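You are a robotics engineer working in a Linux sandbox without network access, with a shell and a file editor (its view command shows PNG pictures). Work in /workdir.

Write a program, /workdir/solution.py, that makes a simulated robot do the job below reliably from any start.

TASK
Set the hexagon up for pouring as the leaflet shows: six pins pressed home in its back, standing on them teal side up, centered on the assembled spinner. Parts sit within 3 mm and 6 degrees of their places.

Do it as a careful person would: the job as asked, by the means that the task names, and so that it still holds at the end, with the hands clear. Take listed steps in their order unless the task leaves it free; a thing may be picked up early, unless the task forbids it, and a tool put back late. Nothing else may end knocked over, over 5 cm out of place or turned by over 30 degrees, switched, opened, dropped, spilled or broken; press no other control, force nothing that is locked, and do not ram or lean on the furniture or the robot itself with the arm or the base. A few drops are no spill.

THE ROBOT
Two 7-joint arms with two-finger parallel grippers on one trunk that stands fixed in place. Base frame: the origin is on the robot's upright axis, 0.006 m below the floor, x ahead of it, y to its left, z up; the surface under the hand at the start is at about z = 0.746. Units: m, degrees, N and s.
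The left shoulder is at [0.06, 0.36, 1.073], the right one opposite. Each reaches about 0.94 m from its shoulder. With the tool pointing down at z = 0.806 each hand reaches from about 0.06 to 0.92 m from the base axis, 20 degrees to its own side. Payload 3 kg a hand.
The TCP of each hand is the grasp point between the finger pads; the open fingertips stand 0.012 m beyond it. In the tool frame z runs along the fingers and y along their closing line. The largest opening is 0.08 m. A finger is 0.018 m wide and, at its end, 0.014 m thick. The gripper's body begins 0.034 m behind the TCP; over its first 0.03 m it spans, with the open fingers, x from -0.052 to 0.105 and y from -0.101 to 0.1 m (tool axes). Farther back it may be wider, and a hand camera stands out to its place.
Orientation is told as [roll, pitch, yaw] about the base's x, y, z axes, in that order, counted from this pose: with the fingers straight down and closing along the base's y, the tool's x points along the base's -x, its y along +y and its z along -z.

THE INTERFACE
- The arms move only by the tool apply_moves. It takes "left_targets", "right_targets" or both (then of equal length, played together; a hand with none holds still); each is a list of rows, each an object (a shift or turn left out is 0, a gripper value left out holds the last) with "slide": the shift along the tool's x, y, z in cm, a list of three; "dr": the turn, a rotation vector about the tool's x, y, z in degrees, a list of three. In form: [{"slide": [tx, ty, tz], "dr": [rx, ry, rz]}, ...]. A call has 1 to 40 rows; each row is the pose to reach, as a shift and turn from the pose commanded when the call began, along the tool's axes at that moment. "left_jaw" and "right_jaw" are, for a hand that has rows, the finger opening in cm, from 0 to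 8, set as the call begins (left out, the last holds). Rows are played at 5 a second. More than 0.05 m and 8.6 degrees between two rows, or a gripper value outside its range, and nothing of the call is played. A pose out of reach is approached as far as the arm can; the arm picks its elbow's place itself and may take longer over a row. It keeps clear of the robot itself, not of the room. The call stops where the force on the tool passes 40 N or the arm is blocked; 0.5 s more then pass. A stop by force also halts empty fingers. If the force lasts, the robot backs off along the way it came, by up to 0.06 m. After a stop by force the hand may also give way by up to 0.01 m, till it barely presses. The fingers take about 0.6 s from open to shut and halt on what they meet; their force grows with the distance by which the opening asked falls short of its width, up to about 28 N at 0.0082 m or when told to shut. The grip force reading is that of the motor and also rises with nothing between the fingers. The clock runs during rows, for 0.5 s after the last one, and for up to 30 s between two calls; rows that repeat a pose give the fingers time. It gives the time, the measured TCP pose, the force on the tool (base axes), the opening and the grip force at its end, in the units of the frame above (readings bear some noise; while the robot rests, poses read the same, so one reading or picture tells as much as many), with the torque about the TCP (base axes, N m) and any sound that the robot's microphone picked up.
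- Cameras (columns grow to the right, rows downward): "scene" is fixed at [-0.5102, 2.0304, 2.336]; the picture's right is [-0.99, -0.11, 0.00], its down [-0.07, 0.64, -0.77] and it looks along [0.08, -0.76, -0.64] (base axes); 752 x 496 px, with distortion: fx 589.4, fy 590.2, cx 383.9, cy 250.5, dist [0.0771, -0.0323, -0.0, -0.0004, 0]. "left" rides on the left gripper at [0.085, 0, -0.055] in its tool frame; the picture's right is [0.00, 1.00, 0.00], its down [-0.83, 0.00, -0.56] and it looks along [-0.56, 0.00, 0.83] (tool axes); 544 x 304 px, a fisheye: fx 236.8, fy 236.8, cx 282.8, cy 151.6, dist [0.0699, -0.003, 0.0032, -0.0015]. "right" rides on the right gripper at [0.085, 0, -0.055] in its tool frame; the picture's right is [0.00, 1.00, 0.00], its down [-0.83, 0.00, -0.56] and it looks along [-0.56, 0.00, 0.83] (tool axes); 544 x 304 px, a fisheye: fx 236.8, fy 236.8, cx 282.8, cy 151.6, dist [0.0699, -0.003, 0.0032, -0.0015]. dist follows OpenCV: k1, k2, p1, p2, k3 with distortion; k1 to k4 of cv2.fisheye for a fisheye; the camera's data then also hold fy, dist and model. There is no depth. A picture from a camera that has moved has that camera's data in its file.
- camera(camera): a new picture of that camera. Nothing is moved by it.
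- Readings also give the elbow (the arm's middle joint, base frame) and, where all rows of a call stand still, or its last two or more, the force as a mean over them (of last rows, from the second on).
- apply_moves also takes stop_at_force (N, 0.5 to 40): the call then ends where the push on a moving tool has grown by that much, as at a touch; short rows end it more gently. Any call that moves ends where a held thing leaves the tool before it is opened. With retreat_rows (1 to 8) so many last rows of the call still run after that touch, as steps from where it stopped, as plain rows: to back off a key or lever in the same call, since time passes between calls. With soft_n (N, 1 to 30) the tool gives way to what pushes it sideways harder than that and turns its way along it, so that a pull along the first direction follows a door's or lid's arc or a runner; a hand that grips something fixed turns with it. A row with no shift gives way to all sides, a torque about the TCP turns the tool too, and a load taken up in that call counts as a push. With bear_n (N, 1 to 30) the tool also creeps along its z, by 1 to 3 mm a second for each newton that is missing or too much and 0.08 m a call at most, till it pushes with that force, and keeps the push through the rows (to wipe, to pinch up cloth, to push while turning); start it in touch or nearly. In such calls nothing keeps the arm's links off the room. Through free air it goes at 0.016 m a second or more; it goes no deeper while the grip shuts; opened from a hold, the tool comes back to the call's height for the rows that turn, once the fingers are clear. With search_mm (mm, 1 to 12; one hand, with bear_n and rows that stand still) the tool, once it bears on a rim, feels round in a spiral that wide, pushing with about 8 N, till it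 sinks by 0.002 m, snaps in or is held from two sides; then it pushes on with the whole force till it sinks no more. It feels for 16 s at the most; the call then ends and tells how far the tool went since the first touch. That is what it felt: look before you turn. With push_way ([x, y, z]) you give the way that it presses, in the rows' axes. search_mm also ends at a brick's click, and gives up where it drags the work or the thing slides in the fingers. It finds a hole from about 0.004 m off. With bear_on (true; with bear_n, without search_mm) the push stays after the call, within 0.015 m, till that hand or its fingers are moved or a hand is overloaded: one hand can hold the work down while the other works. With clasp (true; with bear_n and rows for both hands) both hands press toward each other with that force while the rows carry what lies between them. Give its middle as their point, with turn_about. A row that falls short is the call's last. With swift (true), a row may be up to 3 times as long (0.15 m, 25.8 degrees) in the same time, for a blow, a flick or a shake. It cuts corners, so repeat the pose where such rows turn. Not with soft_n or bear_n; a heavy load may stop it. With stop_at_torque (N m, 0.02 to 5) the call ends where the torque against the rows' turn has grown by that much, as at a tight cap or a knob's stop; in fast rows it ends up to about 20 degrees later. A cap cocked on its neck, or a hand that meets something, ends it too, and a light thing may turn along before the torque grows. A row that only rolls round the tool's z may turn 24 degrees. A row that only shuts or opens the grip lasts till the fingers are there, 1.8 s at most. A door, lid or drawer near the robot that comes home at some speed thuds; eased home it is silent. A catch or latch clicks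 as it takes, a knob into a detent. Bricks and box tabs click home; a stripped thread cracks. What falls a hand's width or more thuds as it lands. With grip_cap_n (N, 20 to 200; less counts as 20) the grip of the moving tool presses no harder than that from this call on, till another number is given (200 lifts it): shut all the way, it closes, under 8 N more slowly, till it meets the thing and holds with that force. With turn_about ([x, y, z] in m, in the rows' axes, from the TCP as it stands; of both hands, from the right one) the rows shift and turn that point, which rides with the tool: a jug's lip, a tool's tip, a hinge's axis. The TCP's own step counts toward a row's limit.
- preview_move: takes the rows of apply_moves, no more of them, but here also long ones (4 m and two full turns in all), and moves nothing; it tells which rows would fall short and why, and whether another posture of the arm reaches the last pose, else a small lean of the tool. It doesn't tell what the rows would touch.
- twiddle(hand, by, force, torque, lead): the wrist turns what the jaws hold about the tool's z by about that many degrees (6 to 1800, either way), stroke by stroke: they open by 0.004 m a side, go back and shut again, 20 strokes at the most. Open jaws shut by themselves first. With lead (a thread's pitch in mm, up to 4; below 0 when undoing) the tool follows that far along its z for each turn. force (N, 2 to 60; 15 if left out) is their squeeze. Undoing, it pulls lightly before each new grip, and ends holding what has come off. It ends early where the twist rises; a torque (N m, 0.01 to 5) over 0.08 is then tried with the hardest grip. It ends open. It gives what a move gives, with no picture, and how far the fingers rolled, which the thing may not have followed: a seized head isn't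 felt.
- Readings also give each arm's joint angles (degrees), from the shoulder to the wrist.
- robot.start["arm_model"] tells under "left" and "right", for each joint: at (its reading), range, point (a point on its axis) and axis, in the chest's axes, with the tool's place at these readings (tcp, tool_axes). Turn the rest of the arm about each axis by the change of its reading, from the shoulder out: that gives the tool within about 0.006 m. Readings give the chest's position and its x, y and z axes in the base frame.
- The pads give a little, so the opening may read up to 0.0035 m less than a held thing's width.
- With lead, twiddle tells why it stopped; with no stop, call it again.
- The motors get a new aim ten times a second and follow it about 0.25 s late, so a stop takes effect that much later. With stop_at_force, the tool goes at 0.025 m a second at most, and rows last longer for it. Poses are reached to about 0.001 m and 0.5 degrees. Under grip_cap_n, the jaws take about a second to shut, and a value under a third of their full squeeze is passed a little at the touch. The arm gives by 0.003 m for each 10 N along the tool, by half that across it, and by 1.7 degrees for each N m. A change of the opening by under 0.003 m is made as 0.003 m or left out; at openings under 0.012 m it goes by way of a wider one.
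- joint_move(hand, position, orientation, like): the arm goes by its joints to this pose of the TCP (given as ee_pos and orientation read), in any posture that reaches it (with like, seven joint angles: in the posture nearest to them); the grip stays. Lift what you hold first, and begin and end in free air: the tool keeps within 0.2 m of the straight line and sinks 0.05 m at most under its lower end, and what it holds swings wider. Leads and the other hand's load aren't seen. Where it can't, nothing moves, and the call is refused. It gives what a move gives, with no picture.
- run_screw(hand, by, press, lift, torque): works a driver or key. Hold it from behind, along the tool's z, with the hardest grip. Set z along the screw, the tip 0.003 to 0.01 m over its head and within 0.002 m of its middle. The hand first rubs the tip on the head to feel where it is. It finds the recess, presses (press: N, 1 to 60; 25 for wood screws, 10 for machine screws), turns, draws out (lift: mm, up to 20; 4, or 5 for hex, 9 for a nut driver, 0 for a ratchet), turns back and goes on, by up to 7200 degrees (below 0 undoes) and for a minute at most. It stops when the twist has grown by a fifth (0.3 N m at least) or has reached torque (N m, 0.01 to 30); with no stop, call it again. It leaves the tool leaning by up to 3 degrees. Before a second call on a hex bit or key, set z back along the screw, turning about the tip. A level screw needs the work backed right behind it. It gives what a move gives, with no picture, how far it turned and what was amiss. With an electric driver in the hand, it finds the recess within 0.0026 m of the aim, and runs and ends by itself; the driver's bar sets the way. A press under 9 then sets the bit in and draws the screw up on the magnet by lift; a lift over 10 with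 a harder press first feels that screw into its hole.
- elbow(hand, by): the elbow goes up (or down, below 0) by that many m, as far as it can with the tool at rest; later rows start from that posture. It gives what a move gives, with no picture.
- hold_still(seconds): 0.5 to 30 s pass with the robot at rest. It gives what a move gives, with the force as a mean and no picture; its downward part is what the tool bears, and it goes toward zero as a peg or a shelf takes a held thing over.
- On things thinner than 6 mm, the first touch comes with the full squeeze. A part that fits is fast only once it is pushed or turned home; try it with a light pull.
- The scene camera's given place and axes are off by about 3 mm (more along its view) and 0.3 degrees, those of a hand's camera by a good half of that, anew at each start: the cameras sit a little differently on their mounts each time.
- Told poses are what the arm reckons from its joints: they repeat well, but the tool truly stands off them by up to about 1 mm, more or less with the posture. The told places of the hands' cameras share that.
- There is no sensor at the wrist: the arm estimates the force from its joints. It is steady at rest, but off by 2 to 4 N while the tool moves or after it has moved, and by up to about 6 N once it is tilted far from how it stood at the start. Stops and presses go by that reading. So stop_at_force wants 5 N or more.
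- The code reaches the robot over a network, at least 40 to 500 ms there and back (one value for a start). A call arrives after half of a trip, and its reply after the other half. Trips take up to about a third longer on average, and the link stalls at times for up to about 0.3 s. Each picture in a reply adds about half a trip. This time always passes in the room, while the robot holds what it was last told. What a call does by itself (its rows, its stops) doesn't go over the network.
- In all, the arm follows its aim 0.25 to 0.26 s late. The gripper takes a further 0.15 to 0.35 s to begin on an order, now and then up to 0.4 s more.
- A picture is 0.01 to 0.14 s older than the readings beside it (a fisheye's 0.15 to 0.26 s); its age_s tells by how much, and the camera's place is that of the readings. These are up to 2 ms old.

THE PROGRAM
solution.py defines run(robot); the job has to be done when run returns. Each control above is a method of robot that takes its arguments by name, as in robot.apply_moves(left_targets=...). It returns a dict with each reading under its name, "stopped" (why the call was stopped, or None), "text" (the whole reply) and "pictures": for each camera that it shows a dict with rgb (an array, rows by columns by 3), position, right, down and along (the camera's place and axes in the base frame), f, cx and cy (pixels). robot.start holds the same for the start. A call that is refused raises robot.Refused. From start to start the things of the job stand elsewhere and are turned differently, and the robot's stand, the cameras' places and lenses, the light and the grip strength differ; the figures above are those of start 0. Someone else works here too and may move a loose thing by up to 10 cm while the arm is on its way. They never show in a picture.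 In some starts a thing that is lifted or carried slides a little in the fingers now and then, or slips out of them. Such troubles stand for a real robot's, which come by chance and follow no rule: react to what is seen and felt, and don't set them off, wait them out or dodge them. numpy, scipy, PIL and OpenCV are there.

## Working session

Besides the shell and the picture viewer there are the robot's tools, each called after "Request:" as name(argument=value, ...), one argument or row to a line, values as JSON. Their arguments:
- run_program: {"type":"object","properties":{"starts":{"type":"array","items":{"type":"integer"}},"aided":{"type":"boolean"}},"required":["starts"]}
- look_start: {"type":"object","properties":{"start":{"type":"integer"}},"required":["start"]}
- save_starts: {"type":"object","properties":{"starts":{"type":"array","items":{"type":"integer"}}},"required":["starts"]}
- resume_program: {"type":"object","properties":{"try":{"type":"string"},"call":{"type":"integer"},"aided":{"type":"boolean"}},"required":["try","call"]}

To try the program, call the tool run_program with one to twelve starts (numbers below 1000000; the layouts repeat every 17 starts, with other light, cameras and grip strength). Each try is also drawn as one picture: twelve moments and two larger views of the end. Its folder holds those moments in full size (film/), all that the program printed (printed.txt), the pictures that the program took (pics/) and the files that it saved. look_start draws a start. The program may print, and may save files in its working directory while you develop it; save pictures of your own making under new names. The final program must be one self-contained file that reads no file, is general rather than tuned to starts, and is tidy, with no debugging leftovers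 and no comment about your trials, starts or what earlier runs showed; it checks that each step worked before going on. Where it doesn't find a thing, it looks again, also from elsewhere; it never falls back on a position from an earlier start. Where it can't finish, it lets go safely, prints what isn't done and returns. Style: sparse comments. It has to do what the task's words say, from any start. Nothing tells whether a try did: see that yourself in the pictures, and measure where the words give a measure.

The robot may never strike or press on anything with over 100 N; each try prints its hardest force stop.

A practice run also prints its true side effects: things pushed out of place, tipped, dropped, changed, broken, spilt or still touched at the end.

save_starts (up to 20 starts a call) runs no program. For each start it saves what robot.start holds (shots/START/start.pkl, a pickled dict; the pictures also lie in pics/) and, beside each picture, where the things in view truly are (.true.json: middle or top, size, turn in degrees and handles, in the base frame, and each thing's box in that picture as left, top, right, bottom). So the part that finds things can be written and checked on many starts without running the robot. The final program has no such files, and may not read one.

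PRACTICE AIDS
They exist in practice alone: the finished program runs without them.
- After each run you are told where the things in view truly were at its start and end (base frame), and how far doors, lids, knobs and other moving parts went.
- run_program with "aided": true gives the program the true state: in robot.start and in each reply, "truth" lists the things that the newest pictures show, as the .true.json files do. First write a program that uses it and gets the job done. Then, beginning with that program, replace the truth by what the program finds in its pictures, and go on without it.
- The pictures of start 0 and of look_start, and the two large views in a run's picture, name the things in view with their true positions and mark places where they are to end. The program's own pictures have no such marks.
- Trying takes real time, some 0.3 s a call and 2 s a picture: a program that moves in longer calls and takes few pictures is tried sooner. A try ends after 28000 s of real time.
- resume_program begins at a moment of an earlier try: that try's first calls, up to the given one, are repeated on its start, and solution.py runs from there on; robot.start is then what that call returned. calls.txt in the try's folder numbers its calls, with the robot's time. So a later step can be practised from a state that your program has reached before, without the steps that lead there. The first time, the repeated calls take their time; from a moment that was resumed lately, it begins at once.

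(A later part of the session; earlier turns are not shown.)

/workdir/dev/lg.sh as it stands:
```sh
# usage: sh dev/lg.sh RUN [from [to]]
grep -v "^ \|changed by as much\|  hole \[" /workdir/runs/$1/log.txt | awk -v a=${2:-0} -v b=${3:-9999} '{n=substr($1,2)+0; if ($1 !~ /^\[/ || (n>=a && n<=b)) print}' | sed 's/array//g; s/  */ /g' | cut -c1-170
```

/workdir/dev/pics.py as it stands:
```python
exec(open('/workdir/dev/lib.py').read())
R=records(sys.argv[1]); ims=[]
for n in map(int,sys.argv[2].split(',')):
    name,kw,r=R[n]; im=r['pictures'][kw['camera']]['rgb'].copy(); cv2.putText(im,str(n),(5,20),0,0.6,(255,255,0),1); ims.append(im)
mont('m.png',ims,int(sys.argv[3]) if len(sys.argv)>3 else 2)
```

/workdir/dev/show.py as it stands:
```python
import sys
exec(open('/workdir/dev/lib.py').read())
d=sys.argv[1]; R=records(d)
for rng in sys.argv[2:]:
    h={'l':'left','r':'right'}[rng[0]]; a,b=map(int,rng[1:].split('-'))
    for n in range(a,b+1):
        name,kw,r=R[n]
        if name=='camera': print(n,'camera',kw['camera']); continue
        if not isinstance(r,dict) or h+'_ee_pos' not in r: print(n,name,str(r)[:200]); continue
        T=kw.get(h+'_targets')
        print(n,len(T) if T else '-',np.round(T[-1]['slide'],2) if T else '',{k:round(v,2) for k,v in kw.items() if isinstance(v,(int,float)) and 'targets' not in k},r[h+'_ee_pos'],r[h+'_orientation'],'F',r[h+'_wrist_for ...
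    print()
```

Request:
run_program(
  starts=[132,149,71,72,73,76,77,82,67,68,66,61],
  aided=true,
)

```text
start 132: the program ran to its end; ended at 857 s after 455 calls; force stops 0; side effects: none; picture: runs/046_start132/film.png
truly, at the start (base frame, m): spinner foot middle [0.632, 0.137, 0.77], turned -84.0 degrees; small turntable disc middle [0.506, 0.333, 0.771], turned -84.0 degrees; round drip platter middle [0.633, 0.502, 0.771], turned -84.0 degrees; small hexagon panel middle [0.732, -0.05, 0.758], turned -1.0 degrees; jumbo pin middle [0.447, 0.085, 0.748], turned -156.0 degrees; jumbo pin middle [0.519, 0.052, 0.756], turned -7.0 degrees; jumbo pin middle [0.485, -0.061, 0.756], turned -15.0 degrees; jumbo pin middle [0.502, -0.106, 0.756], turned -33.0 degrees; jumbo pin middle [0.537, -0.144, 0.765], turned 96.0 degrees; jumbo pin middle [0.571, -0.164, 0.756], turned -60.0 degrees; spinner kit board middle [0.626, 0.191, 0.756], turned -84.0 degrees
truly, at the end (base frame, m): spinner foot middle [0.632, 0.137, 0.77], turned -84.0 degrees; round drip platter middle [0.632, 0.138, 0.805], turned -83.0 degrees; small hexagon panel middle [0.633, 0.137, 0.829], turned 139.0 degrees; jumbo pin middle [0.697, 0.081, 0.816], turned 44.0 degrees; jumbo pin middle [0.551, 0.11, 0.816], turned 56.0 degrees; jumbo pin middle [0.616, 0.053, 0.816], turned 53.0 degrees

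start 149: the program ran to its end; ended at 851 s after 468 calls; force stops 1, the hardest at 40 N; side effects: none; picture: runs/046_start149/film.png
truly, at the start (base frame, m): spinner foot middle [0.632, 0.137, 0.77], turned -84.0 degrees; small turntable disc middle [0.506, 0.333, 0.771], turned -84.0 degrees; round drip platter middle [0.634, 0.502, 0.771], turned -84.0 degrees; small hexagon panel middle [0.732, -0.051, 0.758], turned -1.0 degrees; jumbo pin middle [0.447, 0.085, 0.748], turned -156.0 degrees; jumbo pin middle [0.519, 0.052, 0.756], turned -7.0 degrees; jumbo pin middle [0.485, -0.061, 0.756], turned -15.0 degrees; jumbo pin middle [0.502, -0.106, 0.756], turned -33.0 degrees; jumbo pin middle [0.537, -0.144, 0.765], turned 96.0 degrees; jumbo pin middle [0.571, -0.164, 0.756], turned -60.0 degrees; spinner kit board middle [0.626, 0.191, 0.756], turned -84.0 degrees
truly, at the end (base frame, m): spinner foot middle [0.632, 0.137, 0.77], turned -84.0 degrees; round drip platter middle [0.632, 0.137, 0.805], turned -83.0 degrees; small hexagon panel middle [0.632, 0.137, 0.829], turned 139.0 degrees; jumbo pin middle [0.696, 0.08, 0.816], turned -74.0 degrees; jumbo pin middle [0.551, 0.11, 0.816], turned 53.0 degrees; jumbo pin middle [0.615, 0.053, 0.816], turned 50.0 degrees

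start 71: the program ran to its end; ended at 934 s after 516 calls; force stops 0; side effects: none; picture: runs/046_start71/film.png
truly, at the start (base frame, m): spinner foot middle [0.544, 0.206, 0.77], turned -99.0 degrees; small turntable disc middle [0.336, 0.246, 0.77], turned -170.0 degrees; round drip platter middle [0.452, 0.485, 0.771], turned -76.0 degrees; small hexagon panel middle [0.628, -0.011, 0.758], turned -44.0 degrees; jumbo pin middle [0.435, 0.129, 0.756], turned -124.0 degrees; jumbo pin middle [0.463, -0.026, 0.756], turned -44.0 degrees; jumbo pin middle [0.403, -0.076, 0.756], turned -157.0 degrees; jumbo pin middle [0.436, -0.102, 0.764], turned 104.0 degrees; jumbo pin middle [0.405, -0.129, 0.756], turned 97.0 degrees; jumbo pin middle [0.403, -0.23, 0.748], turned -166.0 degrees; spinner kit board middle [0.486, 0.189, 0.756], turned -76.0 degrees
truly, at the end (base frame, m): spinner foot middle [0.544, 0.206, 0.77], turned -99.0 degrees; round drip platter middle [0.545, 0.207, 0.803], turned -136.0 degrees; small hexagon panel middle [0.545, 0.207, 0.825], turned -157.0 degrees; jumbo pin middle [0.535, 0.125, 0.813], turned 28.0 degrees; jumbo pin middle [0.61, 0.157, 0.813], turned 68.0 degrees; rumpled yellow t-shirt middle [0.528, 0.752, 0.778], its own corners (two of the hem, then the upper outer ends) [[0.51, 0.83, 0.744], [0.537, 0.762, 0.744], [0.45, 0.685, 0.743], [0.596, 0.825, 0.743]], the middle of its top edge [0.535, 0.669, 0.747], 19% lying open

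start 72: the program ran to its end; ended at 1150 s after 578 calls; force stops 0; side effects: none; picture: runs/046_start72/film.png
truly, at the start (base frame, m): spinner foot middle [0.649, 0.106, 0.759], turned 50.0 degrees; small turntable disc middle [0.507, 0.264, 0.76], turned -79.0 degrees; round drip platter middle [0.614, 0.436, 0.76], turned -79.0 degrees; small hexagon panel middle [0.765, -0.15, 0.747], turned -54.0 degrees; jumbo pin middle [0.505, -0.019, 0.746], turned -176.0 degrees; jumbo pin middle [0.595, -0.054, 0.746], turned 130.0 degrees; jumbo pin middle [0.529, -0.119, 0.746], turned -155.0 degrees; jumbo pin middle [0.595, -0.138, 0.746], turned 166.0 degrees; jumbo pin middle [0.555, -0.175, 0.746], turned -29.0 degrees; jumbo pin middle [0.632, -0.227, 0.746], turned -93.0 degrees; spinner kit board middle [0.634, 0.138, 0.746], turned -79.0 degrees
truly, at the end (base frame, m): spinner foot middle [0.649, 0.106, 0.759], turned 50.0 degrees; round drip platter middle [0.65, 0.105, 0.793], turned -81.0 degrees; small hexagon panel middle [0.649, 0.105, 0.815], turned -42.0 degrees; jumbo pin middle [0.632, 0.025, 0.803], turned 110.0 degrees; jumbo pin middle [0.571, 0.08, 0.803], turned 111.0 degrees; rumpled yellow t-shirt middle [0.709, 0.693, 0.768], its own corners (two of the hem, then the upper outer ends) [[0.696, 0.771, 0.733], [0.718, 0.702, 0.733], [0.626, 0.631, 0.733], [0.782, 0.76, 0.733]], the middle of its top edge [0.71, 0.609, 0.736], 19% lying open

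start 73: the program ran to its end; ended at 886 s after 478 calls; force stops 0; side effects: none; picture: runs/046_start73/film.png
truly, at the start (base frame, m): spinner foot middle [0.582, 0.101, 0.763], turned 99.0 degrees; small turntable disc middle [0.378, 0.204, 0.764], turned 114.0 degrees; round drip platter middle [0.511, 0.439, 0.764], turned -79.0 degrees; small hexagon panel middle [0.623, -0.153, 0.751], turned -78.0 degrees; jumbo pin middle [0.49, -0.036, 0.749], turned -77.0 degrees; jumbo pin middle [0.45, -0.083, 0.758], turned 101.0 degrees; jumbo pin middle [0.458, -0.121, 0.758], turned 101.0 degrees; jumbo pin middle [0.496, -0.129, 0.749], turned 159.0 degrees; jumbo pin middle [0.502, -0.245, 0.749], turned -14.0 degrees; jumbo pin middle [0.451, -0.285, 0.749], turned 131.0 degrees; spinner kit board middle [0.531, 0.136, 0.749], turned -79.0 degrees; spinner leaflet middle [0.892, 0.246, 0.868], turned -63.0 degrees; rumpled yellow t-shirt middle [0.594, 0.709, 0.771], its own corners (two of the hem, then the upper outer ends) [[0.579, 0.787, 0.736], [0.603, 0.718, 0.737], [0.513, 0.645, 0.736], [0.665, 0.779, 0.736]], the middle of its top edge [0.597, 0.626, 0.74], 19% lying open
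truly, at the end (base frame, m): spinner foot middle [0.582, 0.101, 0.763], turned 99.0 degrees; round drip platter middle [0.582, 0.1, 0.797], turned -112.0 degrees; small hexagon panel middle [0.582, 0.1, 0.82], turned -166.0 degrees; jumbo pin middle [0.559, 0.02, 0.808], turned 29.0 degrees; jumbo pin middle [0.501, 0.08, 0.807], turned 36.0 degrees; jumbo pin middle [0.64, 0.04, 0.807], turned 62.0 degrees; rumpled yellow t-shirt middle [0.594, 0.709, 0.771], its own corners (two of the hem, then the upper outer ends) [[0.579, 0.787, 0.736], [0.603, 0.718, 0.737], [0.513, 0.645, 0.736], [0.665, 0.779, 0.736]], the middle of its top edge [0.597, 0.626, 0.74], 19% lying open
While setting the platter on the disc: the left hand was stopped: stopped in row 6 (left hand): the held thing left the tool; the commanded pose is now the measured one

start 76: the program ran to its end; ended at 1185 s after 620 calls; force stops 0; side effects: none; picture: runs/046_start76/film.png
truly, at the start (base frame, m): spinner foot middle [0.526, -0.118, 0.759], turned 129.0 degrees; small turntable disc middle [0.503, 0.055, 0.76], turned -100.0 degrees; round drip platter middle [0.668, 0.178, 0.76], turned -100.0 degrees; small hexagon panel middle [0.616, -0.409, 0.747], turned -157.0 degrees; jumbo pin middle [0.429, -0.019, 0.746], turned 167.0 degrees; jumbo pin middle [0.472, -0.29, 0.746], turned -60.0 degrees; jumbo pin middle [0.439, -0.328, 0.746], turned -160.0 degrees; jumbo pin middle [0.391, -0.351, 0.746], turned 158.0 degrees; jumbo pin middle [0.368, -0.406, 0.746], turned -54.0 degrees; jumbo pin middle [0.419, -0.484, 0.746], turned -109.0 degrees; spinner kit board middle [0.577, -0.111, 0.746], turned -100.0 degrees
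truly, at the end (base frame, m): spinner foot middle [0.526, -0.118, 0.759], turned 129.0 degrees; small turntable disc middle [0.526, -0.118, 0.783], turned -100.0 degrees; round drip platter middle [0.526, -0.117, 0.793], turned -98.0 degrees; small hexagon panel middle [0.526, -0.117, 0.816], turned -126.0 degrees; jumbo pin middle [0.56, -0.194, 0.804], turned -1.0 degrees; jumbo pin middle [0.477, -0.185, 0.805], turned 8.0 degrees; jumbo pin middle [0.609, -0.127, 0.804], turned 49.0 degrees; jumbo pin middle [0.493, -0.041, 0.804], turned 118.0 degrees; jumbo pin middle [0.444, -0.108, 0.804], turned -154.0 degrees
While pressing the six pins home: the left hand was stopped: stopped in row 5 (left hand): the held thing left the tool; the commanded pose is now the measured one
While pressing the six pins home: the left hand was stopped: stopped in row 7 (left hand): the held thing left the tool; the commanded pose is now the measured one

start 77: the program ran to its end; ended at 982 s after 474 calls; force stops 0; side effects: none; picture: runs/046_start77/film.png
truly, at the start (base frame, m): spinner foot middle [0.734, 0.122, 0.773], turned 175.0 degrees; small turntable disc middle [0.558, 0.147, 0.774], turned -21.0 degrees; round drip platter middle [0.741, 0.32, 0.774], turned -96.0 degrees; small hexagon panel middle [0.717, -0.235, 0.762], turned 14.0 degrees; jumbo pin middle [0.568, 0.016, 0.76], turned -26.0 degrees; jumbo pin middle [0.69, -0.045, 0.76], turned -30.0 degrees; jumbo pin middle [0.482, -0.16, 0.758], turned -169.0 degrees; jumbo pin middle [0.553, -0.232, 0.76], turned -179.0 degrees; jumbo pin middle [0.496, -0.25, 0.76], turned -119.0 degrees; jumbo pin middle [0.562, -0.276, 0.76], turned -165.0 degrees; spinner kit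 board middle [0.674, 0.038, 0.76], turned -96.0 degrees
truly, at the end (base frame, m): spinner foot middle [0.735, 0.123, 0.773], turned 175.0 degrees; round drip platter middle [0.734, 0.123, 0.806], turned -98.0 degrees; small hexagon panel middle [0.735, 0.123, 0.827], turned 81.0 degrees; jumbo pin middle [0.722, 0.044, 0.815], turned 36.0 degrees; jumbo pin middle [0.66, 0.095, 0.815], turned 59.0 degrees

start 82: the program ran to its end; ended at 1018 s after 510 calls; force stops 0; side effects: none; picture: runs/046_start82/film.png
truly, at the start (base frame, m): spinner foot middle [0.684, 0.138, 0.763], turned -83.0 degrees; small turntable disc middle [0.521, 0.066, 0.763], turned -38.0 degrees; round drip platter middle [0.649, 0.431, 0.764], turned -83.0 degrees; small hexagon panel middle [0.789, -0.162, 0.751], turned 15.0 degrees; jumbo pin middle [0.726, 0.022, 0.749], turned -14.0 degrees; jumbo pin middle [0.507, -0.074, 0.747], turned -162.0 degrees; jumbo pin middle [0.555, -0.112, 0.757], turned 97.0 degrees; jumbo pin middle [0.601, -0.14, 0.749], turned -109.0 degrees; jumbo pin middle [0.55, -0.229, 0.749], turned 172.0 degrees; jumbo pin middle [0.612, -0.248, 0.749], turned -84.0 degrees; spinner kit board middle [0.646, 0.133, 0.749], turned -83.0 degrees
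truly, at the end (base frame, m): spinner foot middle [0.685, 0.138, 0.763], turned -83.0 degrees; round drip platter middle [0.685, 0.138, 0.796], turned -82.0 degrees; small hexagon panel middle [0.685, 0.139, 0.819], turned 140.0 degrees; jumbo pin middle [0.608, 0.11, 0.807], turned -1.0 degrees; jumbo pin middle [0.671, 0.058, 0.807], turned 43.0 degrees

start 67: the program ran to its end; ended at 844 s after 443 calls; force stops 0; side effects: none; picture: runs/046_start67/film.png
truly, at the start (base frame, m): spinner foot middle [0.37, 0.121, 0.767], turned 108.0 degrees; small turntable disc middle [0.345, 0.303, 0.768], turned -74.0 degrees; round drip platter middle [0.437, 0.484, 0.768], turned -74.0 degrees; small hexagon panel middle [0.667, -0.035, 0.755], turned 18.0 degrees; jumbo pin middle [0.324, 0.199, 0.754], turned 104.0 degrees; jumbo pin middle [0.495, 0.099, 0.754], turned -97.0 degrees; jumbo pin middle [0.399, -0.072, 0.754], turned -156.0 degrees; jumbo pin middle [0.482, -0.083, 0.754], turned -132.0 degrees; jumbo pin middle [0.454, -0.145, 0.762], turned 106.0 degrees; jumbo pin middle [0.551, -0.189, 0.754], turned -44.0 degrees; spinner kit board middle [0.483, 0.188, 0.754], turned -74.0 degrees
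truly, at the end (base frame, m): spinner foot middle [0.37, 0.121, 0.767], turned 108.0 degrees; round drip platter middle [0.371, 0.122, 0.801], turned -132.0 degrees; small hexagon panel middle [0.37, 0.122, 0.824], turned 123.0 degrees; jumbo pin middle [0.415, 0.052, 0.811], turned 4.0 degrees; rumpled yellow t-shirt middle [0.518, 0.783, 0.776], its own corners (two of the hem, then the upper outer ends) [[0.499, 0.86, 0.741], [0.527, 0.793, 0.741], [0.441, 0.714, 0.741], [0.585, 0.857, 0.741]], the middle of its top edge [0.527, 0.7, 0.744], 19% lying open

start 68: the program ran to its end; ended at 955 s after 503 calls; force stops 0; side effects: none; picture: runs/046_start68/film.png
truly, at the start (base frame, m): spinner foot middle [0.563, 0.016, 0.774], turned -97.0 degrees; small turntable disc middle [0.417, 0.054, 0.775], turned 82.0 degrees; round drip platter middle [0.599, 0.313, 0.775], turned -97.0 degrees; small hexagon panel middle [0.549, -0.219, 0.762], turned -150.0 degrees; jumbo pin middle [0.337, -0.095, 0.753], turned 180.0 degrees; jumbo pin middle [0.328, -0.141, 0.753], turned -95.0 degrees; jumbo pin middle [0.376, -0.2, 0.769], turned 83.0 degrees; jumbo pin middle [0.341, -0.234, 0.761], turned 128.0 degrees; jumbo pin middle [0.383, -0.323, 0.761], turned -145.0 degrees; jumbo pin middle [0.414, -0.373, 0.761], turned -145.0 degrees; spinner kit board middle [0.524, 0.021, 0.761], turned -97.0 degrees
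truly, at the end (base frame, m): spinner foot middle [0.563, 0.016, 0.774], turned -97.0 degrees; round drip platter middle [0.564, 0.016, 0.808], turned -98.0 degrees; small hexagon panel middle [0.564, 0.016, 0.831], turned -114.0 degrees; jumbo pin middle [0.612, -0.052, 0.819], turned 7.0 degrees; jumbo pin middle [0.515, 0.083, 0.819], turned 94.0 degrees; jumbo pin middle [0.53, -0.06, 0.819], turned 24.0 degrees; jumbo pin middle [0.597, 0.091, 0.819], turned 70.0 degrees; jumbo pin middle [0.481, 0.007, 0.818], turned 63.0 degrees; jumbo pin middle [0.646, 0.024, 0.818], turned 35.0 degrees

start 66: the program ran to its end; ended at 1745 s after 800 calls; force stops 0; side effects: none; picture: runs/046_start66/film.png
truly, at the start (base frame, m): spinner foot middle [0.575, 0.201, 0.771], turned 11.0 degrees; small turntable disc middle [0.4, 0.29, 0.772], turned -84.0 degrees; round drip platter middle [0.519, 0.45, 0.772], turned -84.0 degrees; small hexagon panel middle [0.569, -0.066, 0.759], turned 31.0 degrees; jumbo pin middle [0.314, 0.208, 0.75], turned -107.0 degrees; jumbo pin middle [0.387, 0.133, 0.758], turned 26.0 degrees; jumbo pin middle [0.406, -0.111, 0.758], turned 7.0 degrees; jumbo pin middle [0.396, -0.143, 0.758], turned 67.0 degrees; jumbo pin middle [0.415, -0.189, 0.758], turned 153.0 degrees; jumbo pin middle [0.491, -0.252, 0.758], turned 113.0 degrees; spinner kit board middle [0.514, 0.157, 0.758], turned -84.0 degrees; rumpled yellow t-shirt middle [0.628, 0.723, 0.78], its own corners (two of the hem, then the upper outer ends) [[0.62, 0.802, 0.745], [0.638, 0.732, 0.746], [0.542, 0.666, 0.745], [0.705, 0.787, 0.745]], the middle of its top edge [0.625, 0.64, 0.749], 19% lying open
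truly, at the end (base frame, m): spinner foot middle [0.576, 0.201, 0.771], turned 11.0 degrees; small turntable disc middle [0.401, 0.29, 0.772], turned -83.0 degrees; round drip platter middle [0.519, 0.45, 0.772], turned -83.0 degrees; small hexagon panel middle [0.572, -0.063, 0.759], turned 32.0 degrees; jumbo pin middle [0.57, 0.017, 0.771], turned -101.0 degrees; jumbo pin middle [0.641, -0.021, 0.772], turned 27.0 degrees; jumbo pin middle [0.575, -0.144, 0.772], turned 91.0 degrees; jumbo pin middle [0.504, -0.106, 0.772], turned 43.0 degrees; jumbo pin middle [0.644, -0.101, 0.773], turned 13.0 degrees; jumbo pin middle [0.501, -0.025, 0.771], turned 105.0 degrees; spinner kit board middle [0.516, 0.157, 0.758], turned -83.0 degrees
While pressing the six pins home: not all six pins are home
While pressing the six pins home: not all six pins are home

start 61: the program ran to its end; ended at 1038 s after 550 calls; force stops 0; side effects: none; picture: runs/046_start61/film.png
truly, at the start (base frame, m): spinner foot middle [0.687, 0.17, 0.776], turned -5.0 degrees; small turntable disc middle [0.503, 0.355, 0.776], turned -78.0 degrees; round drip platter middle [0.605, 0.522, 0.777], turned -78.0 degrees; small hexagon panel middle [0.759, -0.093, 0.764], turned -1.0 degrees; jumbo pin middle [0.553, 0.143, 0.763], turned -137.0 degrees; jumbo pin middle [0.616, 0.048, 0.763], turned 2.0 degrees; jumbo pin middle [0.507, -0.011, 0.756], turned 166.0 degrees; jumbo pin middle [0.599, -0.045, 0.763], turned -80.0 degrees; jumbo pin middle [0.606, -0.097, 0.763], turned -171.0 degrees; jumbo pin middle [0.563, -0.169, 0.763], turned -13.0 degrees; spinner kit board middle [0.628, 0.234, 0.763], turned -78.0 degrees
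truly, at the end (base frame, m): spinner foot middle [0.688, 0.17, 0.776], turned -5.0 degrees; round drip platter middle [0.689, 0.171, 0.808], turned -82.0 degrees; small hexagon panel middle [0.688, 0.171, 0.83], turned -95.0 degrees; jumbo pin middle [0.616, 0.138, 0.818], turned 98.0 degrees; jumbo pin middle [0.681, 0.092, 0.818], turned 119.0 degrees
While pressing the six pins home: something is in the way of the fingers
While pressing the six pins home: something is in the way of the fingers
While setting the platter on the disc: the left hand was stopped: stopped in row 5 (left hand): the held thing left the tool; the commanded pose is now the measured one
```

```bash
cd /workdir && cat runs/046_start66/log.txt | sed 's/array//g; s/  */ /g' | cut -c1-150 | grep -v "changed by\|handover\|gripped" | awk '{n=substr($1,2)+0; if ($1 ~ /^\[/) m=n; if (m>250 && m<440) print}'; echo; sh dev/lg.sh 046_start61 | grep -B3 -A5 "TROUBLE some"
```

```text
[254 545s] examined left [ 0.4067 -0.1066 0.7614] (([ 0.4064, -0.1067, 0.7567]), ([-0.082 , -0.9966, 0. ]), 0.1)
[269 583s] examined left [0.5363 0.0842 0.7573] (([0.5363, 0.084 , 0.7586]), ([-0.8436, 0.3645, 0.3943]), 0.28)
[282 605s] examined left [0.5363 0.0842 0.7573] (([0.5368, 0.0848, 0.7583]), ([-0.8581, 0.3818, 0.3432]), 0.27)
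[296 629s] examined left [0.5363 0.0842 0.7573] (([0.5365, 0.085 , 0.7568]), ([-0.9165, 0.4001, 0. ]), 0.23)
[319 681s] hover [-1.2 0.3 1.1] [ 0.01 -0. 1. ] 0.02 hex [-0.4 0.8 0. ] 0.95
[322 686s] short 2.3 [-0.7 -1.1 2.1]
[326 692s] push 4.5 0.6 [-1.8 -2.3 12.3] 1
[336 714s] examined left [ 0.4114 -0.1927 0.7567] (([ 0.4112, -0.1922, 0.7567]), ([0.6467, 0.7628, 0. ]), 0.07)
[351 747s] examined left [0.5363 0.0842 0.7573] (([0.5387, 0.0838, 0.7568]), ([0.8363, 0.5483, 0. ]), 0.24)
[376 805s] hover [-1. 0. 0.6] [ 0.02 -0.04 1. ] 0.03 hex [ 1.5 0.6 -0.1] 1.0
[379 810s] short 2.4 [-0.1 0.2 1.9]
[389 824s] push 13.5 -3.2 [-2.4 -2.8 22.3] 1
[397 838s] refind hexagon [ 0.9 -0.4 -0.5] 0.0 0.93
[397 838s] hole [ 0.5 -0. 8.2] 0.9 0.02
[397 838s] hole [ 0.2 -0. 7.7] 0.9 0.02
[397 838s] hole [ 0.4 -0.2 7. ] 1.1 0.01
[397 838s] hole [0.1 0.3 9.3] 1.2 0.06
[397 838s] hole [1.8 0.1 9.4] 5.4 0.02
[417 876s] examined left [ 0.5092 -0.0108 0.7593] None
[422 891s] refind hexagon [-0. 0.1 -0.2] 0.0 0.96
[422 891s] hole [ 0.4 -0.1 8.1] 1.0 0.02
[422 891s] hole [ 0.1 -0. 8. ] 0.8 0.02
[422 891s] hole [ 0.3 -0.2 6.7] 0.8 0.02
[422 891s] hole [0.1 0.4 9.3] 0.6 0.06
[422 891s] hole [1.5 0.3 9.9] 4.8 0.02

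[277 520s] short 1.5 [-3.8 0.8 0.5]
[285 528s] push 10.5 -1.8 [-4.7 1.9 14.9] 1
[296 549s] examined left [ 0.5994 -0.0495 0.7623] (([ 0.6017, -0.0488, 0.7623]), ([-0.1318, 0.9913, 0. ]), 0.01)
[300 556s] TROUBLE something is in the way of the fingers
[304 564s] CHECKPOINT trouble304
[308 572s] refind hexagon [ 0.6 0.6 -0.7] 0.0 0.97
[313 585s] examined left [ 0.5888 -0.1384 0.7645] None
[317 590s] examined left [ 0.6017 -0.0488 0.7623] (([ 0.6017, -0.0491, 0.7623]), ([-0.1286, 0.9917, 0. ]), 0.01)
[321 597s] TROUBLE something is in the way of the fingers
[325 606s] CHECKPOINT trouble325
[329 614s] refind hexagon [ 0.2 0. -0.1] 0.0 0.97
[334 625s] examined left [ 0.6017 -0.0491 0.7623] (([ 0.6018, -0.0487, 0.7623]), ([-0.1317, 0.9913, 0. ]), 0.01)
[339 638s] examined right [ 0.6018 -0.0487 0.7623] (([ 0.6004, -0.0497, 0.7623]), ([-0.1377, 0.9905, 0. ]), 0.04)
[344 646s] gripped right 0.0137
```

```bash
cd /workdir && python3 dev/show.py runs/046_start61 l296-301 l318-322 | cut -c1-200; python3 dev/show.py runs/046_start66 r393-397 l265-269| cut -c1-100; python3 dev/pics.py runs/046_start66 395,397,267,269
```

```text
296 camera left
297 12 [5.53 2.86 2.46] {'left_jaw': 1.2} [0.6002, -0.0315, 0.8051] [-0.2, 0.0, -82.7] F [-0.2, -1.3, -0.3] op 0.0122 0.1  
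298 4 [0. 0. 2.] {} [0.6001, -0.0313, 0.7855] [-0.2, 0.0, -82.8] F [-0.6, -0.6, -0.5] op 0.0122 0.0  
299 2 [ 0.06 -0.07  0.01] {} [0.5994, -0.0306, 0.7855] [-0.2, 0.0, -82.3] F [1.1, -0.7, -0.3] op 0.0122 0.1  
300 6 [0.  0.  1.6] {'stop_at_force': 8} [0.5992, -0.0312, 0.7801] [-0.3, 0.0, -82.3] F [-0.1, -0.3, -0.3] op 0.0122 0.1 stopped in row 4 (left hand): the force on the tool changed by as much as was a
301 2 [0. 0. 0.] {} [0.5991, -0.0313, 0.7801] [-0.2, 0.0, -82.3] F [-0.2, -0.2, -0.5] op 0.0122 0.1  

318 12 [5.32 2.74 2.41] {'left_jaw': 1.2} [0.5993, -0.0314, 0.8054] [0.2, -0.2, -82.5] F [0.1, -1.0, -0.6] op 0.0122 0.0  
319 4 [0. 0. 2.] {} [0.5998, -0.03, 0.7853] [0.2, -0.2, -82.5] F [0.7, -1.1, -1.5] op 0.0122 0.1  
320 2 [-0.1  -0.06 -0.01] {} [0.599, -0.0316, 0.7853] [0.2, -0.2, -82.5] F [-0.3, -0.7, -1.1] op 0.0122 0.1  
321 6 [0.  0.  1.6] {'stop_at_force': 8} [0.5991, -0.0313, 0.7803] [0.2, -0.2, -82.6] F [0.0, -1.2, -0.1] op 0.0122 0.0 stopped in row 4 (left hand): the force on the tool changed by as much as was as
322 2 [0. 0. 0.] {} [0.5992, -0.0313, 0.7803] [0.2, -0.2, -82.5] F [-0.1, -1.1, 0.1] op 0.0122 0.1  

393 4 [-0.    0.01 -3.  ] {} [0.6447, -0.1011, 0.8099] [0.1, 0.0, 38.8] F [0.9, 0.2, -0.2] op 0.0239
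394 11 [  1.81   6.14 -10.08] {'right_jaw': 8.0} [0.5921, -0.065, 0.9111] [0.0, 10.2, -4.8] F [1.1, 
395 camera right
396 15 [1.34 1.94 0.24] {'right_jaw': 8.0} [0.5796, -0.0443, 0.9114] [-0.1, 10.1, 65.3] F [1.6, -0.1
397 camera right

265 4 [ 0.01  0.01 -4.  ] {} [0.5405, 0.0951, 0.8065] [0.1, 0.1, 70.2] F [0.3, -0.5, -1.5] op 0.0322
266 20 [-1.99 -5.08 -0.7 ] {'left_jaw': 5.0} [0.5954, 0.0969, 0.8128] [0.1, 12.3, -30.1] F [-1.1, 0.
267 camera left
268 6 [-0. -8.  0.] {'left_jaw': 5.0} [0.5548, 0.0271, 0.8128] [0.1, 12.3, -30.1] F [0.5, 0.3, 0.3] 
269 camera left
```

View /workdir/m.png

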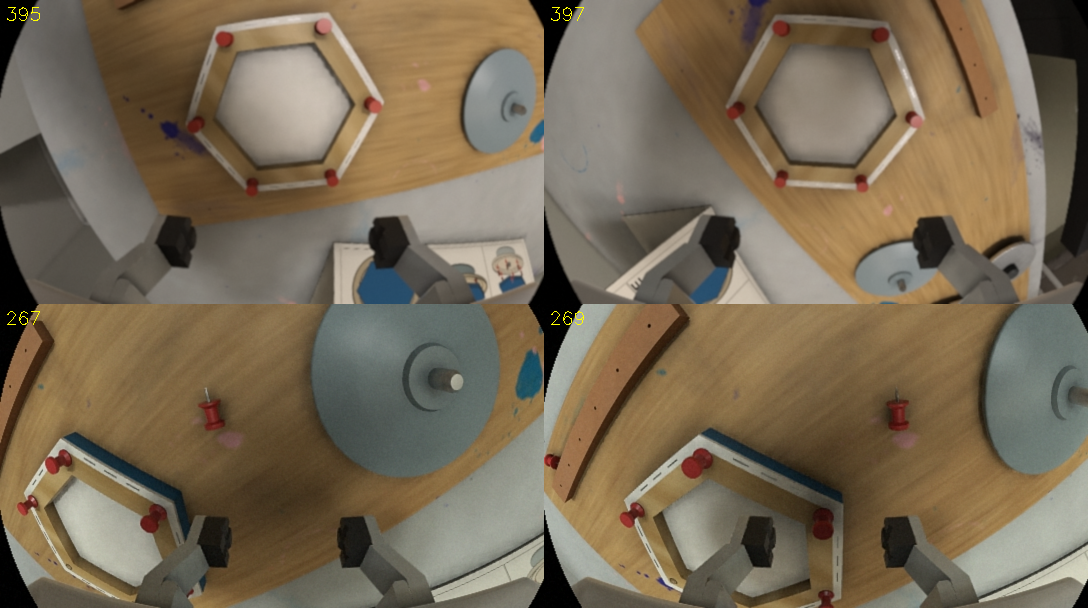

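```bash
cd /workdir && wc -l src/*.py && cat src/a_geom.py src/b_rig.py
```

```text
  224 src/a_geom.py
  186 src/b_rig.py
  192 src/c_kit.py
  162 src/d_pins.py
  379 src/e_bench.py
  450 src/f_pins.py
  151 src/g_spinner.py
  283 src/h_stand.py
   30 src/i_run.py
 2057 total
"""Pins into the hexagon's back, spinner put together, hexagon turned over and centred on it."""
from contextlib import suppress
from itertools import product

import cv2
import numpy as np
from scipy.optimize import least_squares
from scipy.spatial.transform import Rotation

MM = 0.001
ORIGIN, UP = np.zeros(3), np.array([0.0, 0.0, 1.0])
DOWNWARD = np.diag([-1.0, 1.0, -1.0])
HANDS = ("left", "right")


class Trouble(Exception):
    """A step did not work."""


# ---------------------------------------------------------------- geometry

def vec(*v):
    return np.array(v, float)


def norm(v):
    return float(np.linalg.norm(v))


def unit(v):
    v = np.asarray(v, float)
    return v / (np.linalg.norm(v, axis=-1, keepdims=True) + 1e-12)


def heading(deg):
    a = np.radians(deg)
    return np.stack([np.cos(a), np.sin(a), 0 * a], -1)


def bearing(v):
    return float(np.degrees(np.arctan2(v[1], v[0])))


def wrap(deg, period=360.0):
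    return (deg + period / 2) % period - period / 2


def at_height(p, z):
    return vec(p[0], p[1], z)


def apart(p, q):
    return norm(np.asarray(p)[:2] - np.asarray(q)[:2])


def middle_of_most(points, width=0.2):
    near = np.linalg.norm(points[:, None] - points, axis=2) < width
    return points[near[near.sum(1).argmax()]].mean(0)


def turn(axis, deg):
    return Rotation.from_rotvec(unit(axis) * np.radians(deg)).as_matrix()


def rpy(roll, pitch, yaw):
    return Rotation.from_euler("xyz", [roll, pitch, yaw], degrees=True).as_matrix() @ DOWNWARD


def down(yaw):
    return rpy(0, 0, yaw)


def axes(z, x):
    z = unit(z)
    x = unit(x - z * (z @ x))
    return np.column_stack([x, np.cross(z, x), z])


def angle_between(A, B):
    return float(np.degrees(Rotation.from_matrix(A.T @ B).magnitude()))


def levelling(n):
    """The smallest turn that stands n upright."""
    return turn(np.cross(n, UP), np.degrees(np.arccos(np.clip(n[2], -1, 1))))


def tilt_of(n):
    return float(np.degrees(np.arccos(np.clip(abs(unit(n)[2]), 0, 1))))


# ---------------------------------------------------------------- cameras

class View:
    """A fisheye picture with its place; the columns of R are right, down and along."""

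    def __init__(self, picture, mount):
        self.rgb = picture["rgb"].astype(np.float32)
        self.grey = self.rgb.mean(2)
        soft = cv2.GaussianBlur(self.rgb, (0, 0), 0.6) + 6
        self.red = np.log(soft[..., 0] / soft[..., 1])
        self.rosy = cv2.erode(self.red - 0.6 * np.log(soft[..., 1] / soft[..., 2]), np.ones((3, 3), np.uint8))
        self.teal = soft[..., 0] < 0.6 * soft[..., 2]
        self.f = vec(picture["f"], picture["fy"])
        self.c = vec(picture["cx"], picture["cy"])
        self.k = np.asarray(picture["dist"], float)
        told = np.column_stack([picture[k] for k in ("right", "down", "along")])
        self.told = vec(*picture["position"]), Rotation.from_matrix(told).as_matrix()
        self.blind = np.zeros(self.rgb.shape[:2], bool)
        self.remount(mount)

    def remount(self, mount):
        p, R = self.told
        self.p, self.R = p + R @ mount[:3], R @ Rotation.from_rotvec(mount[3:]).as_matrix()

    def _stretch(self, t):
        t2 = t * t
        return 1 + t2 * (self.k[0] + t2 * (self.k[1] + t2 * (self.k[2] + t2 * self.k[3])))

    def project(self, P):
        q = (np.asarray(P) - self.p) @ self.R
        r = np.hypot(q[..., 0], q[..., 1]) + 1e-12
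        t = np.minimum(np.arctan2(r, q[..., 2]), 1.45)
        return self.c + self.f * q[..., :2] * (t * self._stretch(t) / r)[..., None]

    def rays(self, uv):
        q = (np.asarray(uv, float) - self.c) / self.f
        r = np.linalg.norm(q, axis=-1) + 1e-12
        t = r.copy()
        for _ in range(8):
            t = r / self._stretch(t)
        return np.concatenate([q * (np.sin(t) / r)[..., None], np.cos(t)[..., None]], -1) @ self.R.T

    def on_plane(self, uv, z):
        d = self.rays(uv)
        return self.p + d * ((z - self.p[2]) / np.minimum(d[..., 2], -1e-3))[..., None]

    def sees(self, uv, margin=2):
        h, w = self.blind.shape
        u, v = uv[..., 0], uv[..., 1]
        inside = (u > margin) & (u < w - 1 - margin) & (v > margin) & (v < h - 1 - margin)
        inside &= np.linalg.norm((uv - self.c) / self.f, axis=-1) < 1.12
        return inside & ~self.blind[np.clip(v, 0, h - 1).astype(int), np.clip(u, 0, w - 1).astype(int)]


def sample(image, uv):
    uv = uv.astype(np.float32)
    return cv2.remap(image, uv[..., 0], uv[..., 1], cv2.INTER_LINEAR, borderMode=cv2.BORDER_REPLICATE)


def segment(a, b, n):
    """Points on an edge, and points a little farther along it."""
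    a, b = np.asarray(a, float), np.asarray(b, float)
    P = a + np.outer((np.arange(n) + 0.5) / n, b - a)
    return P, P + (b - a) * 1e-3


def joined(parts):
    return np.concatenate([p for p, _ in parts]), np.concatenate([q for _, q in parts])


def any_edge(view, line):
    profile = sample(view.rgb, line)
    return np.linalg.norm(profile[:, 6:-2] + profile[:, 5:-3] - profile[:, 3:-5] - profile[:, 2:-6], axis=2)


def brighter_outside(view, line):
    profile = sample(view.grey, line)
    return profile[:, 6:-2] + profile[:, 5:-3] - profile[:, 3:-5] - profile[:, 2:-6]


def dark_line(view, line):
    profile = cv2.blur(sample(view.grey, line), (3, 1))
    return 2 * (np.minimum(profile[:, 8:], profile[:, :-8]) - profile[:, 4:-4])


def find_edges(view, uv, ahead, reach, response):
    """The nearest strong edges across a drawn outline: their places, normals and strengths."""
    t = unit(ahead - uv)
    n = np.stack([t[:, 1], -t[:, 0]], 1)
    s = np.arange(-reach - 3, reach + 3.01, 0.5)
    line = uv[:, None] + s[None, :, None] * n[:, None]
    g = sum(response(view, line + k * t[:, None]) for k in (-1, 0, 1)) / 3
    s = s[4:-4]
    i = np.argmax((g * np.exp(-0.5 * (s / (1.2 * reach)) ** 2))[:, 2:-2], 1) + 2
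    rows = np.arange(len(i))
    i = np.clip(i + (g[rows, i + 1] > g[rows, i]) - (g[rows, i - 1] > g[rows, i]), 1, len(s) - 2)
    a, b, c = g[rows, i - 1], g[rows, i], g[rows, i + 1]
    offset = s[i] + 0.5 * np.clip(0.5 * (a - c) / np.minimum(a - 2 * b + c, -1e-6), -1, 1)
    seen = view.sees(uv + reach * n) & view.sees(uv - reach * n)
    return uv + offset[:, None] * n, n, np.where(seen, b, np.nan)


def fit_edges(views, model, x0, sigma, reaches, response=any_edge):
    """Fits model(x, view), edges in space, to the pictures; sigma is the doubt in x0.

    Returns x and the share of the visible edges that were met.
    """
    x0, sigma = np.asarray(x0, float), np.asarray(sigma, float)
    y = np.zeros(len(x0))
    share = 0.0
    for reach in reaches:
        found = [find_edges(v, *[v.project(P) for P in model(x0 + y * sigma, v)], reach, response) for v in views]
        strength = np.concatenate([s for _, _, s in found])
        good = np.nan_to_num(strength) > 6
        if good.sum() < 8:
            return x0, 0.0

        def misses(y):
            parts = []
            for v, (e, n, _) in zip(views, found):
                P = model(x0 + y * sigma, v)[0]
                parts.append(((v.project(P) - e) * n).sum(1))
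            return np.concatenate(parts)[good]

        r = misses(y)
        J = np.column_stack([(misses(y + 1e-3 * d) - r) / 1e-3 for d in np.eye(len(y))])
        dy = np.zeros(len(y))
        for scale in (0.6, 0.4, 0.25, 0.15, 0.15):
            w = 1 / (1 + ((r + J @ dy) / max(scale * reach, 0.4)) ** 2)
            dy = -np.linalg.solve(J.T @ (J * w[:, None]) + np.eye(len(y)), J.T @ (w * r) + y)
        y = y + dy
        share = float((np.abs(misses(y)) < 0.9).sum() / max((~np.isnan(strength)).sum(), 0.15 * len(strength) / len(views)))
    return x0 + y * sigma, share


# ---------------------------------------------------------------- the robot

SHOULDER = {"left": vec(0.06, 0.36, 1.073), "right": vec(0.06, -0.36, 1.073)}
SIDE = {"left": 1, "right": -1}
CAMERA_AT = vec(0.085, 0, -0.055)
CAMERA_PITCH = 34.25
EASY_POSTURE = [-20, -26, -9, 148, -5, 58, -27]


def other(hand):
    return HANDS[hand == "left"]


def nearer_hand(p):
    return HANDS[int(p[1] < -0.08)]


def swing_and_yaw(R):
    """Splits an orientation into a lean (a rotation vector) and a turn about the upright."""
    axis = np.cross(-UP, R[:, 2])
    swing = unit(axis) * np.arctan2(norm(axis), -R[2, 2])
    return swing, bearing(-(Rotation.from_rotvec(-swing).as_matrix() @ R)[:, 0])


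def wrist_turn(hand, p, R):
    """How far the last joint is from the middle of its range."""
    wrist = p - 0.2 * R[:, 2]
    return wrap(swing_and_yaw(R)[1] - bearing(wrist - SHOULDER[hand]) + 45 * SIDE[hand])


def wrist_turns(hand, poses):
    return np.abs([wrist_turn(hand, *pose) for pose in poses])


def eye(target, distance, yaw, slant):
    """The hand's pose that shows target well clear of the fingers, seen slant degrees off the upright."""
    R = rpy(0, CAMERA_PITCH - 10 - slant, yaw)
    sight = heading(yaw) * np.sin(np.radians(slant)) - UP * np.cos(np.radians(slant))
    return target - distance * sight - R @ CAMERA_AT, R


def span(hand, p, R):
    """From the shoulder to the wrist: the arm is folded at 0.21 m and stretched at 0.72 m."""
    d = p - 0.207 * R[:, 2] - SHOULDER[hand]
    return norm(d - 0.088 * unit(d - R[:, 2] * (d @ R[:, 2])))


def in_reach(hand, p, R):
    return 0.215 < span(hand, p, R) < 0.705 and abs(wrist_turn(hand, p, R)) < 155


def eased(hand, p, R, least=0.27, most=0.68):
    """The nearest place at that height where the arm is neither folded nor stretched."""
    s = span(hand, p, R)
    return p + (np.clip(s, least, most) - s) * unit(at_height(p - SHOULDER[hand], 0))


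def hand_pieces(opening):
    """The fingers and the gripper's body as convex pieces, in the tool's frame."""
    def slab(z, x, y0, y1, side):
        return [(sx * x * MM, side * (opening / 2 + y * MM), z * MM) for sx in (-1, 1) for y in (y0, y1)]

    pieces = []
    for side in (-1, 1):
        pieces.append(slab(12, 9, 0, 12, side) + slab(-3, 9, 0, 15, side))
        pieces.append(slab(-3, 9.5, 2, 15, side) + slab(-34, 11, 9, 27, side))
    return [np.array(p) for p in pieces]


def cover(view, pieces, pose, mask, margin=0):
    p, R = pose
    for piece in pieces:
        between = (piece[:, None] + piece[None]).reshape(-1, 3) / 2
        hull = cv2.convexHull(np.round(view.project(p + between @ R.T)).astype(np.int32))
        cv2.fillConvexPoly(mask, hull, 1)
        if margin:
            cv2.polylines(mask, [hull], True, 1, 2 * margin + 1)


def mask_fingers(view):
    mask = np.zeros(view.blind.shape, np.uint8)
    body = [np.array([(x, y + dy, z) for x in (-0.024, 0.024) for dy in (0, 0.02) for z in (-0.034, -0.045)])
            for y in np.arange(-0.1, 0.09, 0.02)]
    cover(view, hand_pieces(view.opening) + body, view.tool, mask, 2)
    view.blind = mask > 0


class Rig:
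    """Moves the arms to poses in the base frame and takes pictures."""

    def __init__(self, robot):
        self.robot = robot
        self.reply = robot.start
        self.aim = {h: self.pose(h) for h in HANDS}
        self.mount = {h: np.zeros(6) for h in HANDS}
        self.snaps = 0

    def pose(self, hand):
        return vec(*self.reply[hand + "_ee_pos"]), rpy(*self.reply[hand + "_orientation"])

    def opening(self, hand):
        return float(self.reply[hand + "_opening"])

    def squeeze(self, hand):
        return float(self.reply[hand + "_gripper_force"])

    def force(self, hand):
        return vec(*self.reply[hand + "_wrist_force"])

    def heard(self, sound):
        return sum(line.count(sound) for line in self.reply["text"].splitlines() if line.startswith("heard"))

    def rows(self, hand, poses):
        p0, R0 = self.aim[hand]
        rows, last = [], np.zeros(3)
        for p, R in poses:
            short = Rotation.from_matrix(R0.T @ R).as_rotvec(degrees=True)
            last = min((short, short - 360 * unit(short)), key=lambda dr: norm(dr - last))
            rows.append({"slide": (100 * (p - p0) @ R0).tolist(), "dr": last.tolist()})
        return rows

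    def play(self, paths, jaws=None, **options):
        """Plays paths of poses; returns why it was stopped, or None."""
        count = max(len(path) for path in paths.values())
        paths = {h: path + path[-1:] * (count - len(path)) for h, path in paths.items()}
        for first in range(0, count, 40):
            part = {h: path[first:first + 40] for h, path in paths.items()}
            call = {h + "_targets": self.rows(h, path) for h, path in part.items()}
            call.update({h + "_jaw": 100 * float(j) for h, j in (jaws or {}).items() if j is not None})
            self.reply = self.robot.apply_moves(**call, **options)
            self.snaps += self.heard("snap") - self.heard("pop")
            stopped = self.reply["stopped"] or ("out of reach" if "out of reach" in self.reply["text"] else None)
            self.aim.update({h: self.pose(h) if "bear_n" in options else path[-1] for h, path in part.items()})
            if stopped:
                self.aim = {h: self.pose(h) for h in HANDS}
                return stopped
        return None

    def line(self, hand, p=None, R=None, step=0.04, start=None, about=ORIGIN):
        """Poses that take the tool's point about along a straight line; the wrist turns the way that it can."""
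        p0, R0 = start or self.aim[hand]
        p, R = p0 if p is None else np.asarray(p, float), R0 if R is None else R
        (s0, y0), (s1, y1) = swing_and_yaw(R0), swing_and_yaw(R)
        spin = wrap(y1 - y0)
        if abs(spin) > 20:
            spin += 360 * round((wrist_turn(hand, p, R) - wrist_turn(hand, p0, R0) - spin) / 360)
        a, b = p0 + R0 @ about, p + R @ about
        count = max(norm(b - a) / step, (abs(spin) + np.degrees(norm(s1 - s0))) / min(7, 300 * step))
        count = int(np.ceil(count + 1e-6))
        weights = np.r_[0.4, np.ones(count - 1), 0.6] if count > 1 else np.ones(1)
        ts = np.cumsum(weights) / weights.sum()
        turns = [Rotation.from_rotvec(s0 + t * (s1 - s0)).as_matrix() @ down(y0 + t * spin) for t in ts]
        return [(eased(hand, a + t * (b - a) - Q @ about, Q, 0.215, np.inf), Q) for t, Q in zip(ts, turns)]

    def route(self, hand, poses, step=0.04, about=ORIGIN):
        path = [self.aim[hand]]
        for p, R in poses:
            path += self.line(hand, p, R, step, path[-1], about)
        return path[1:]

    def move(self, hand, p=None, R=None, step=0.04, jaw=None, rest=1, **options):
        path = self.line(hand, p, R, step)
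        return self.play({hand: path + path[-1:] * rest}, {hand: jaw}, **options)

    def unwind(self, hand, p):
        """Takes an arm to p, pointing down, with its shoulder in the middle of its range."""
        try:
            self.reply = self.robot.joint_move(hand=hand, position=p.tolist(), orientation=[0, 0, 0], like=EASY_POSTURE)
        except self.robot.Refused:
            return
        self.aim[hand] = self.pose(hand)

    def wound_up(self, hand):
        return np.abs(vec(*self.reply[hand + "_joint angles"]) - EASY_POSTURE).max() > 15

    def grip(self, hand, opening, rows=5):
        self.play({hand: [self.aim[hand]] * rows}, {hand: opening})
        return self.opening(hand)

    def look(self, hand):
        view = View(self.robot.camera(camera=hand)["pictures"][hand], self.mount[hand])
        view.hand, view.tool, view.opening = hand, self.pose(hand), self.opening(hand)
        mask_fingers(view)
        return view
```

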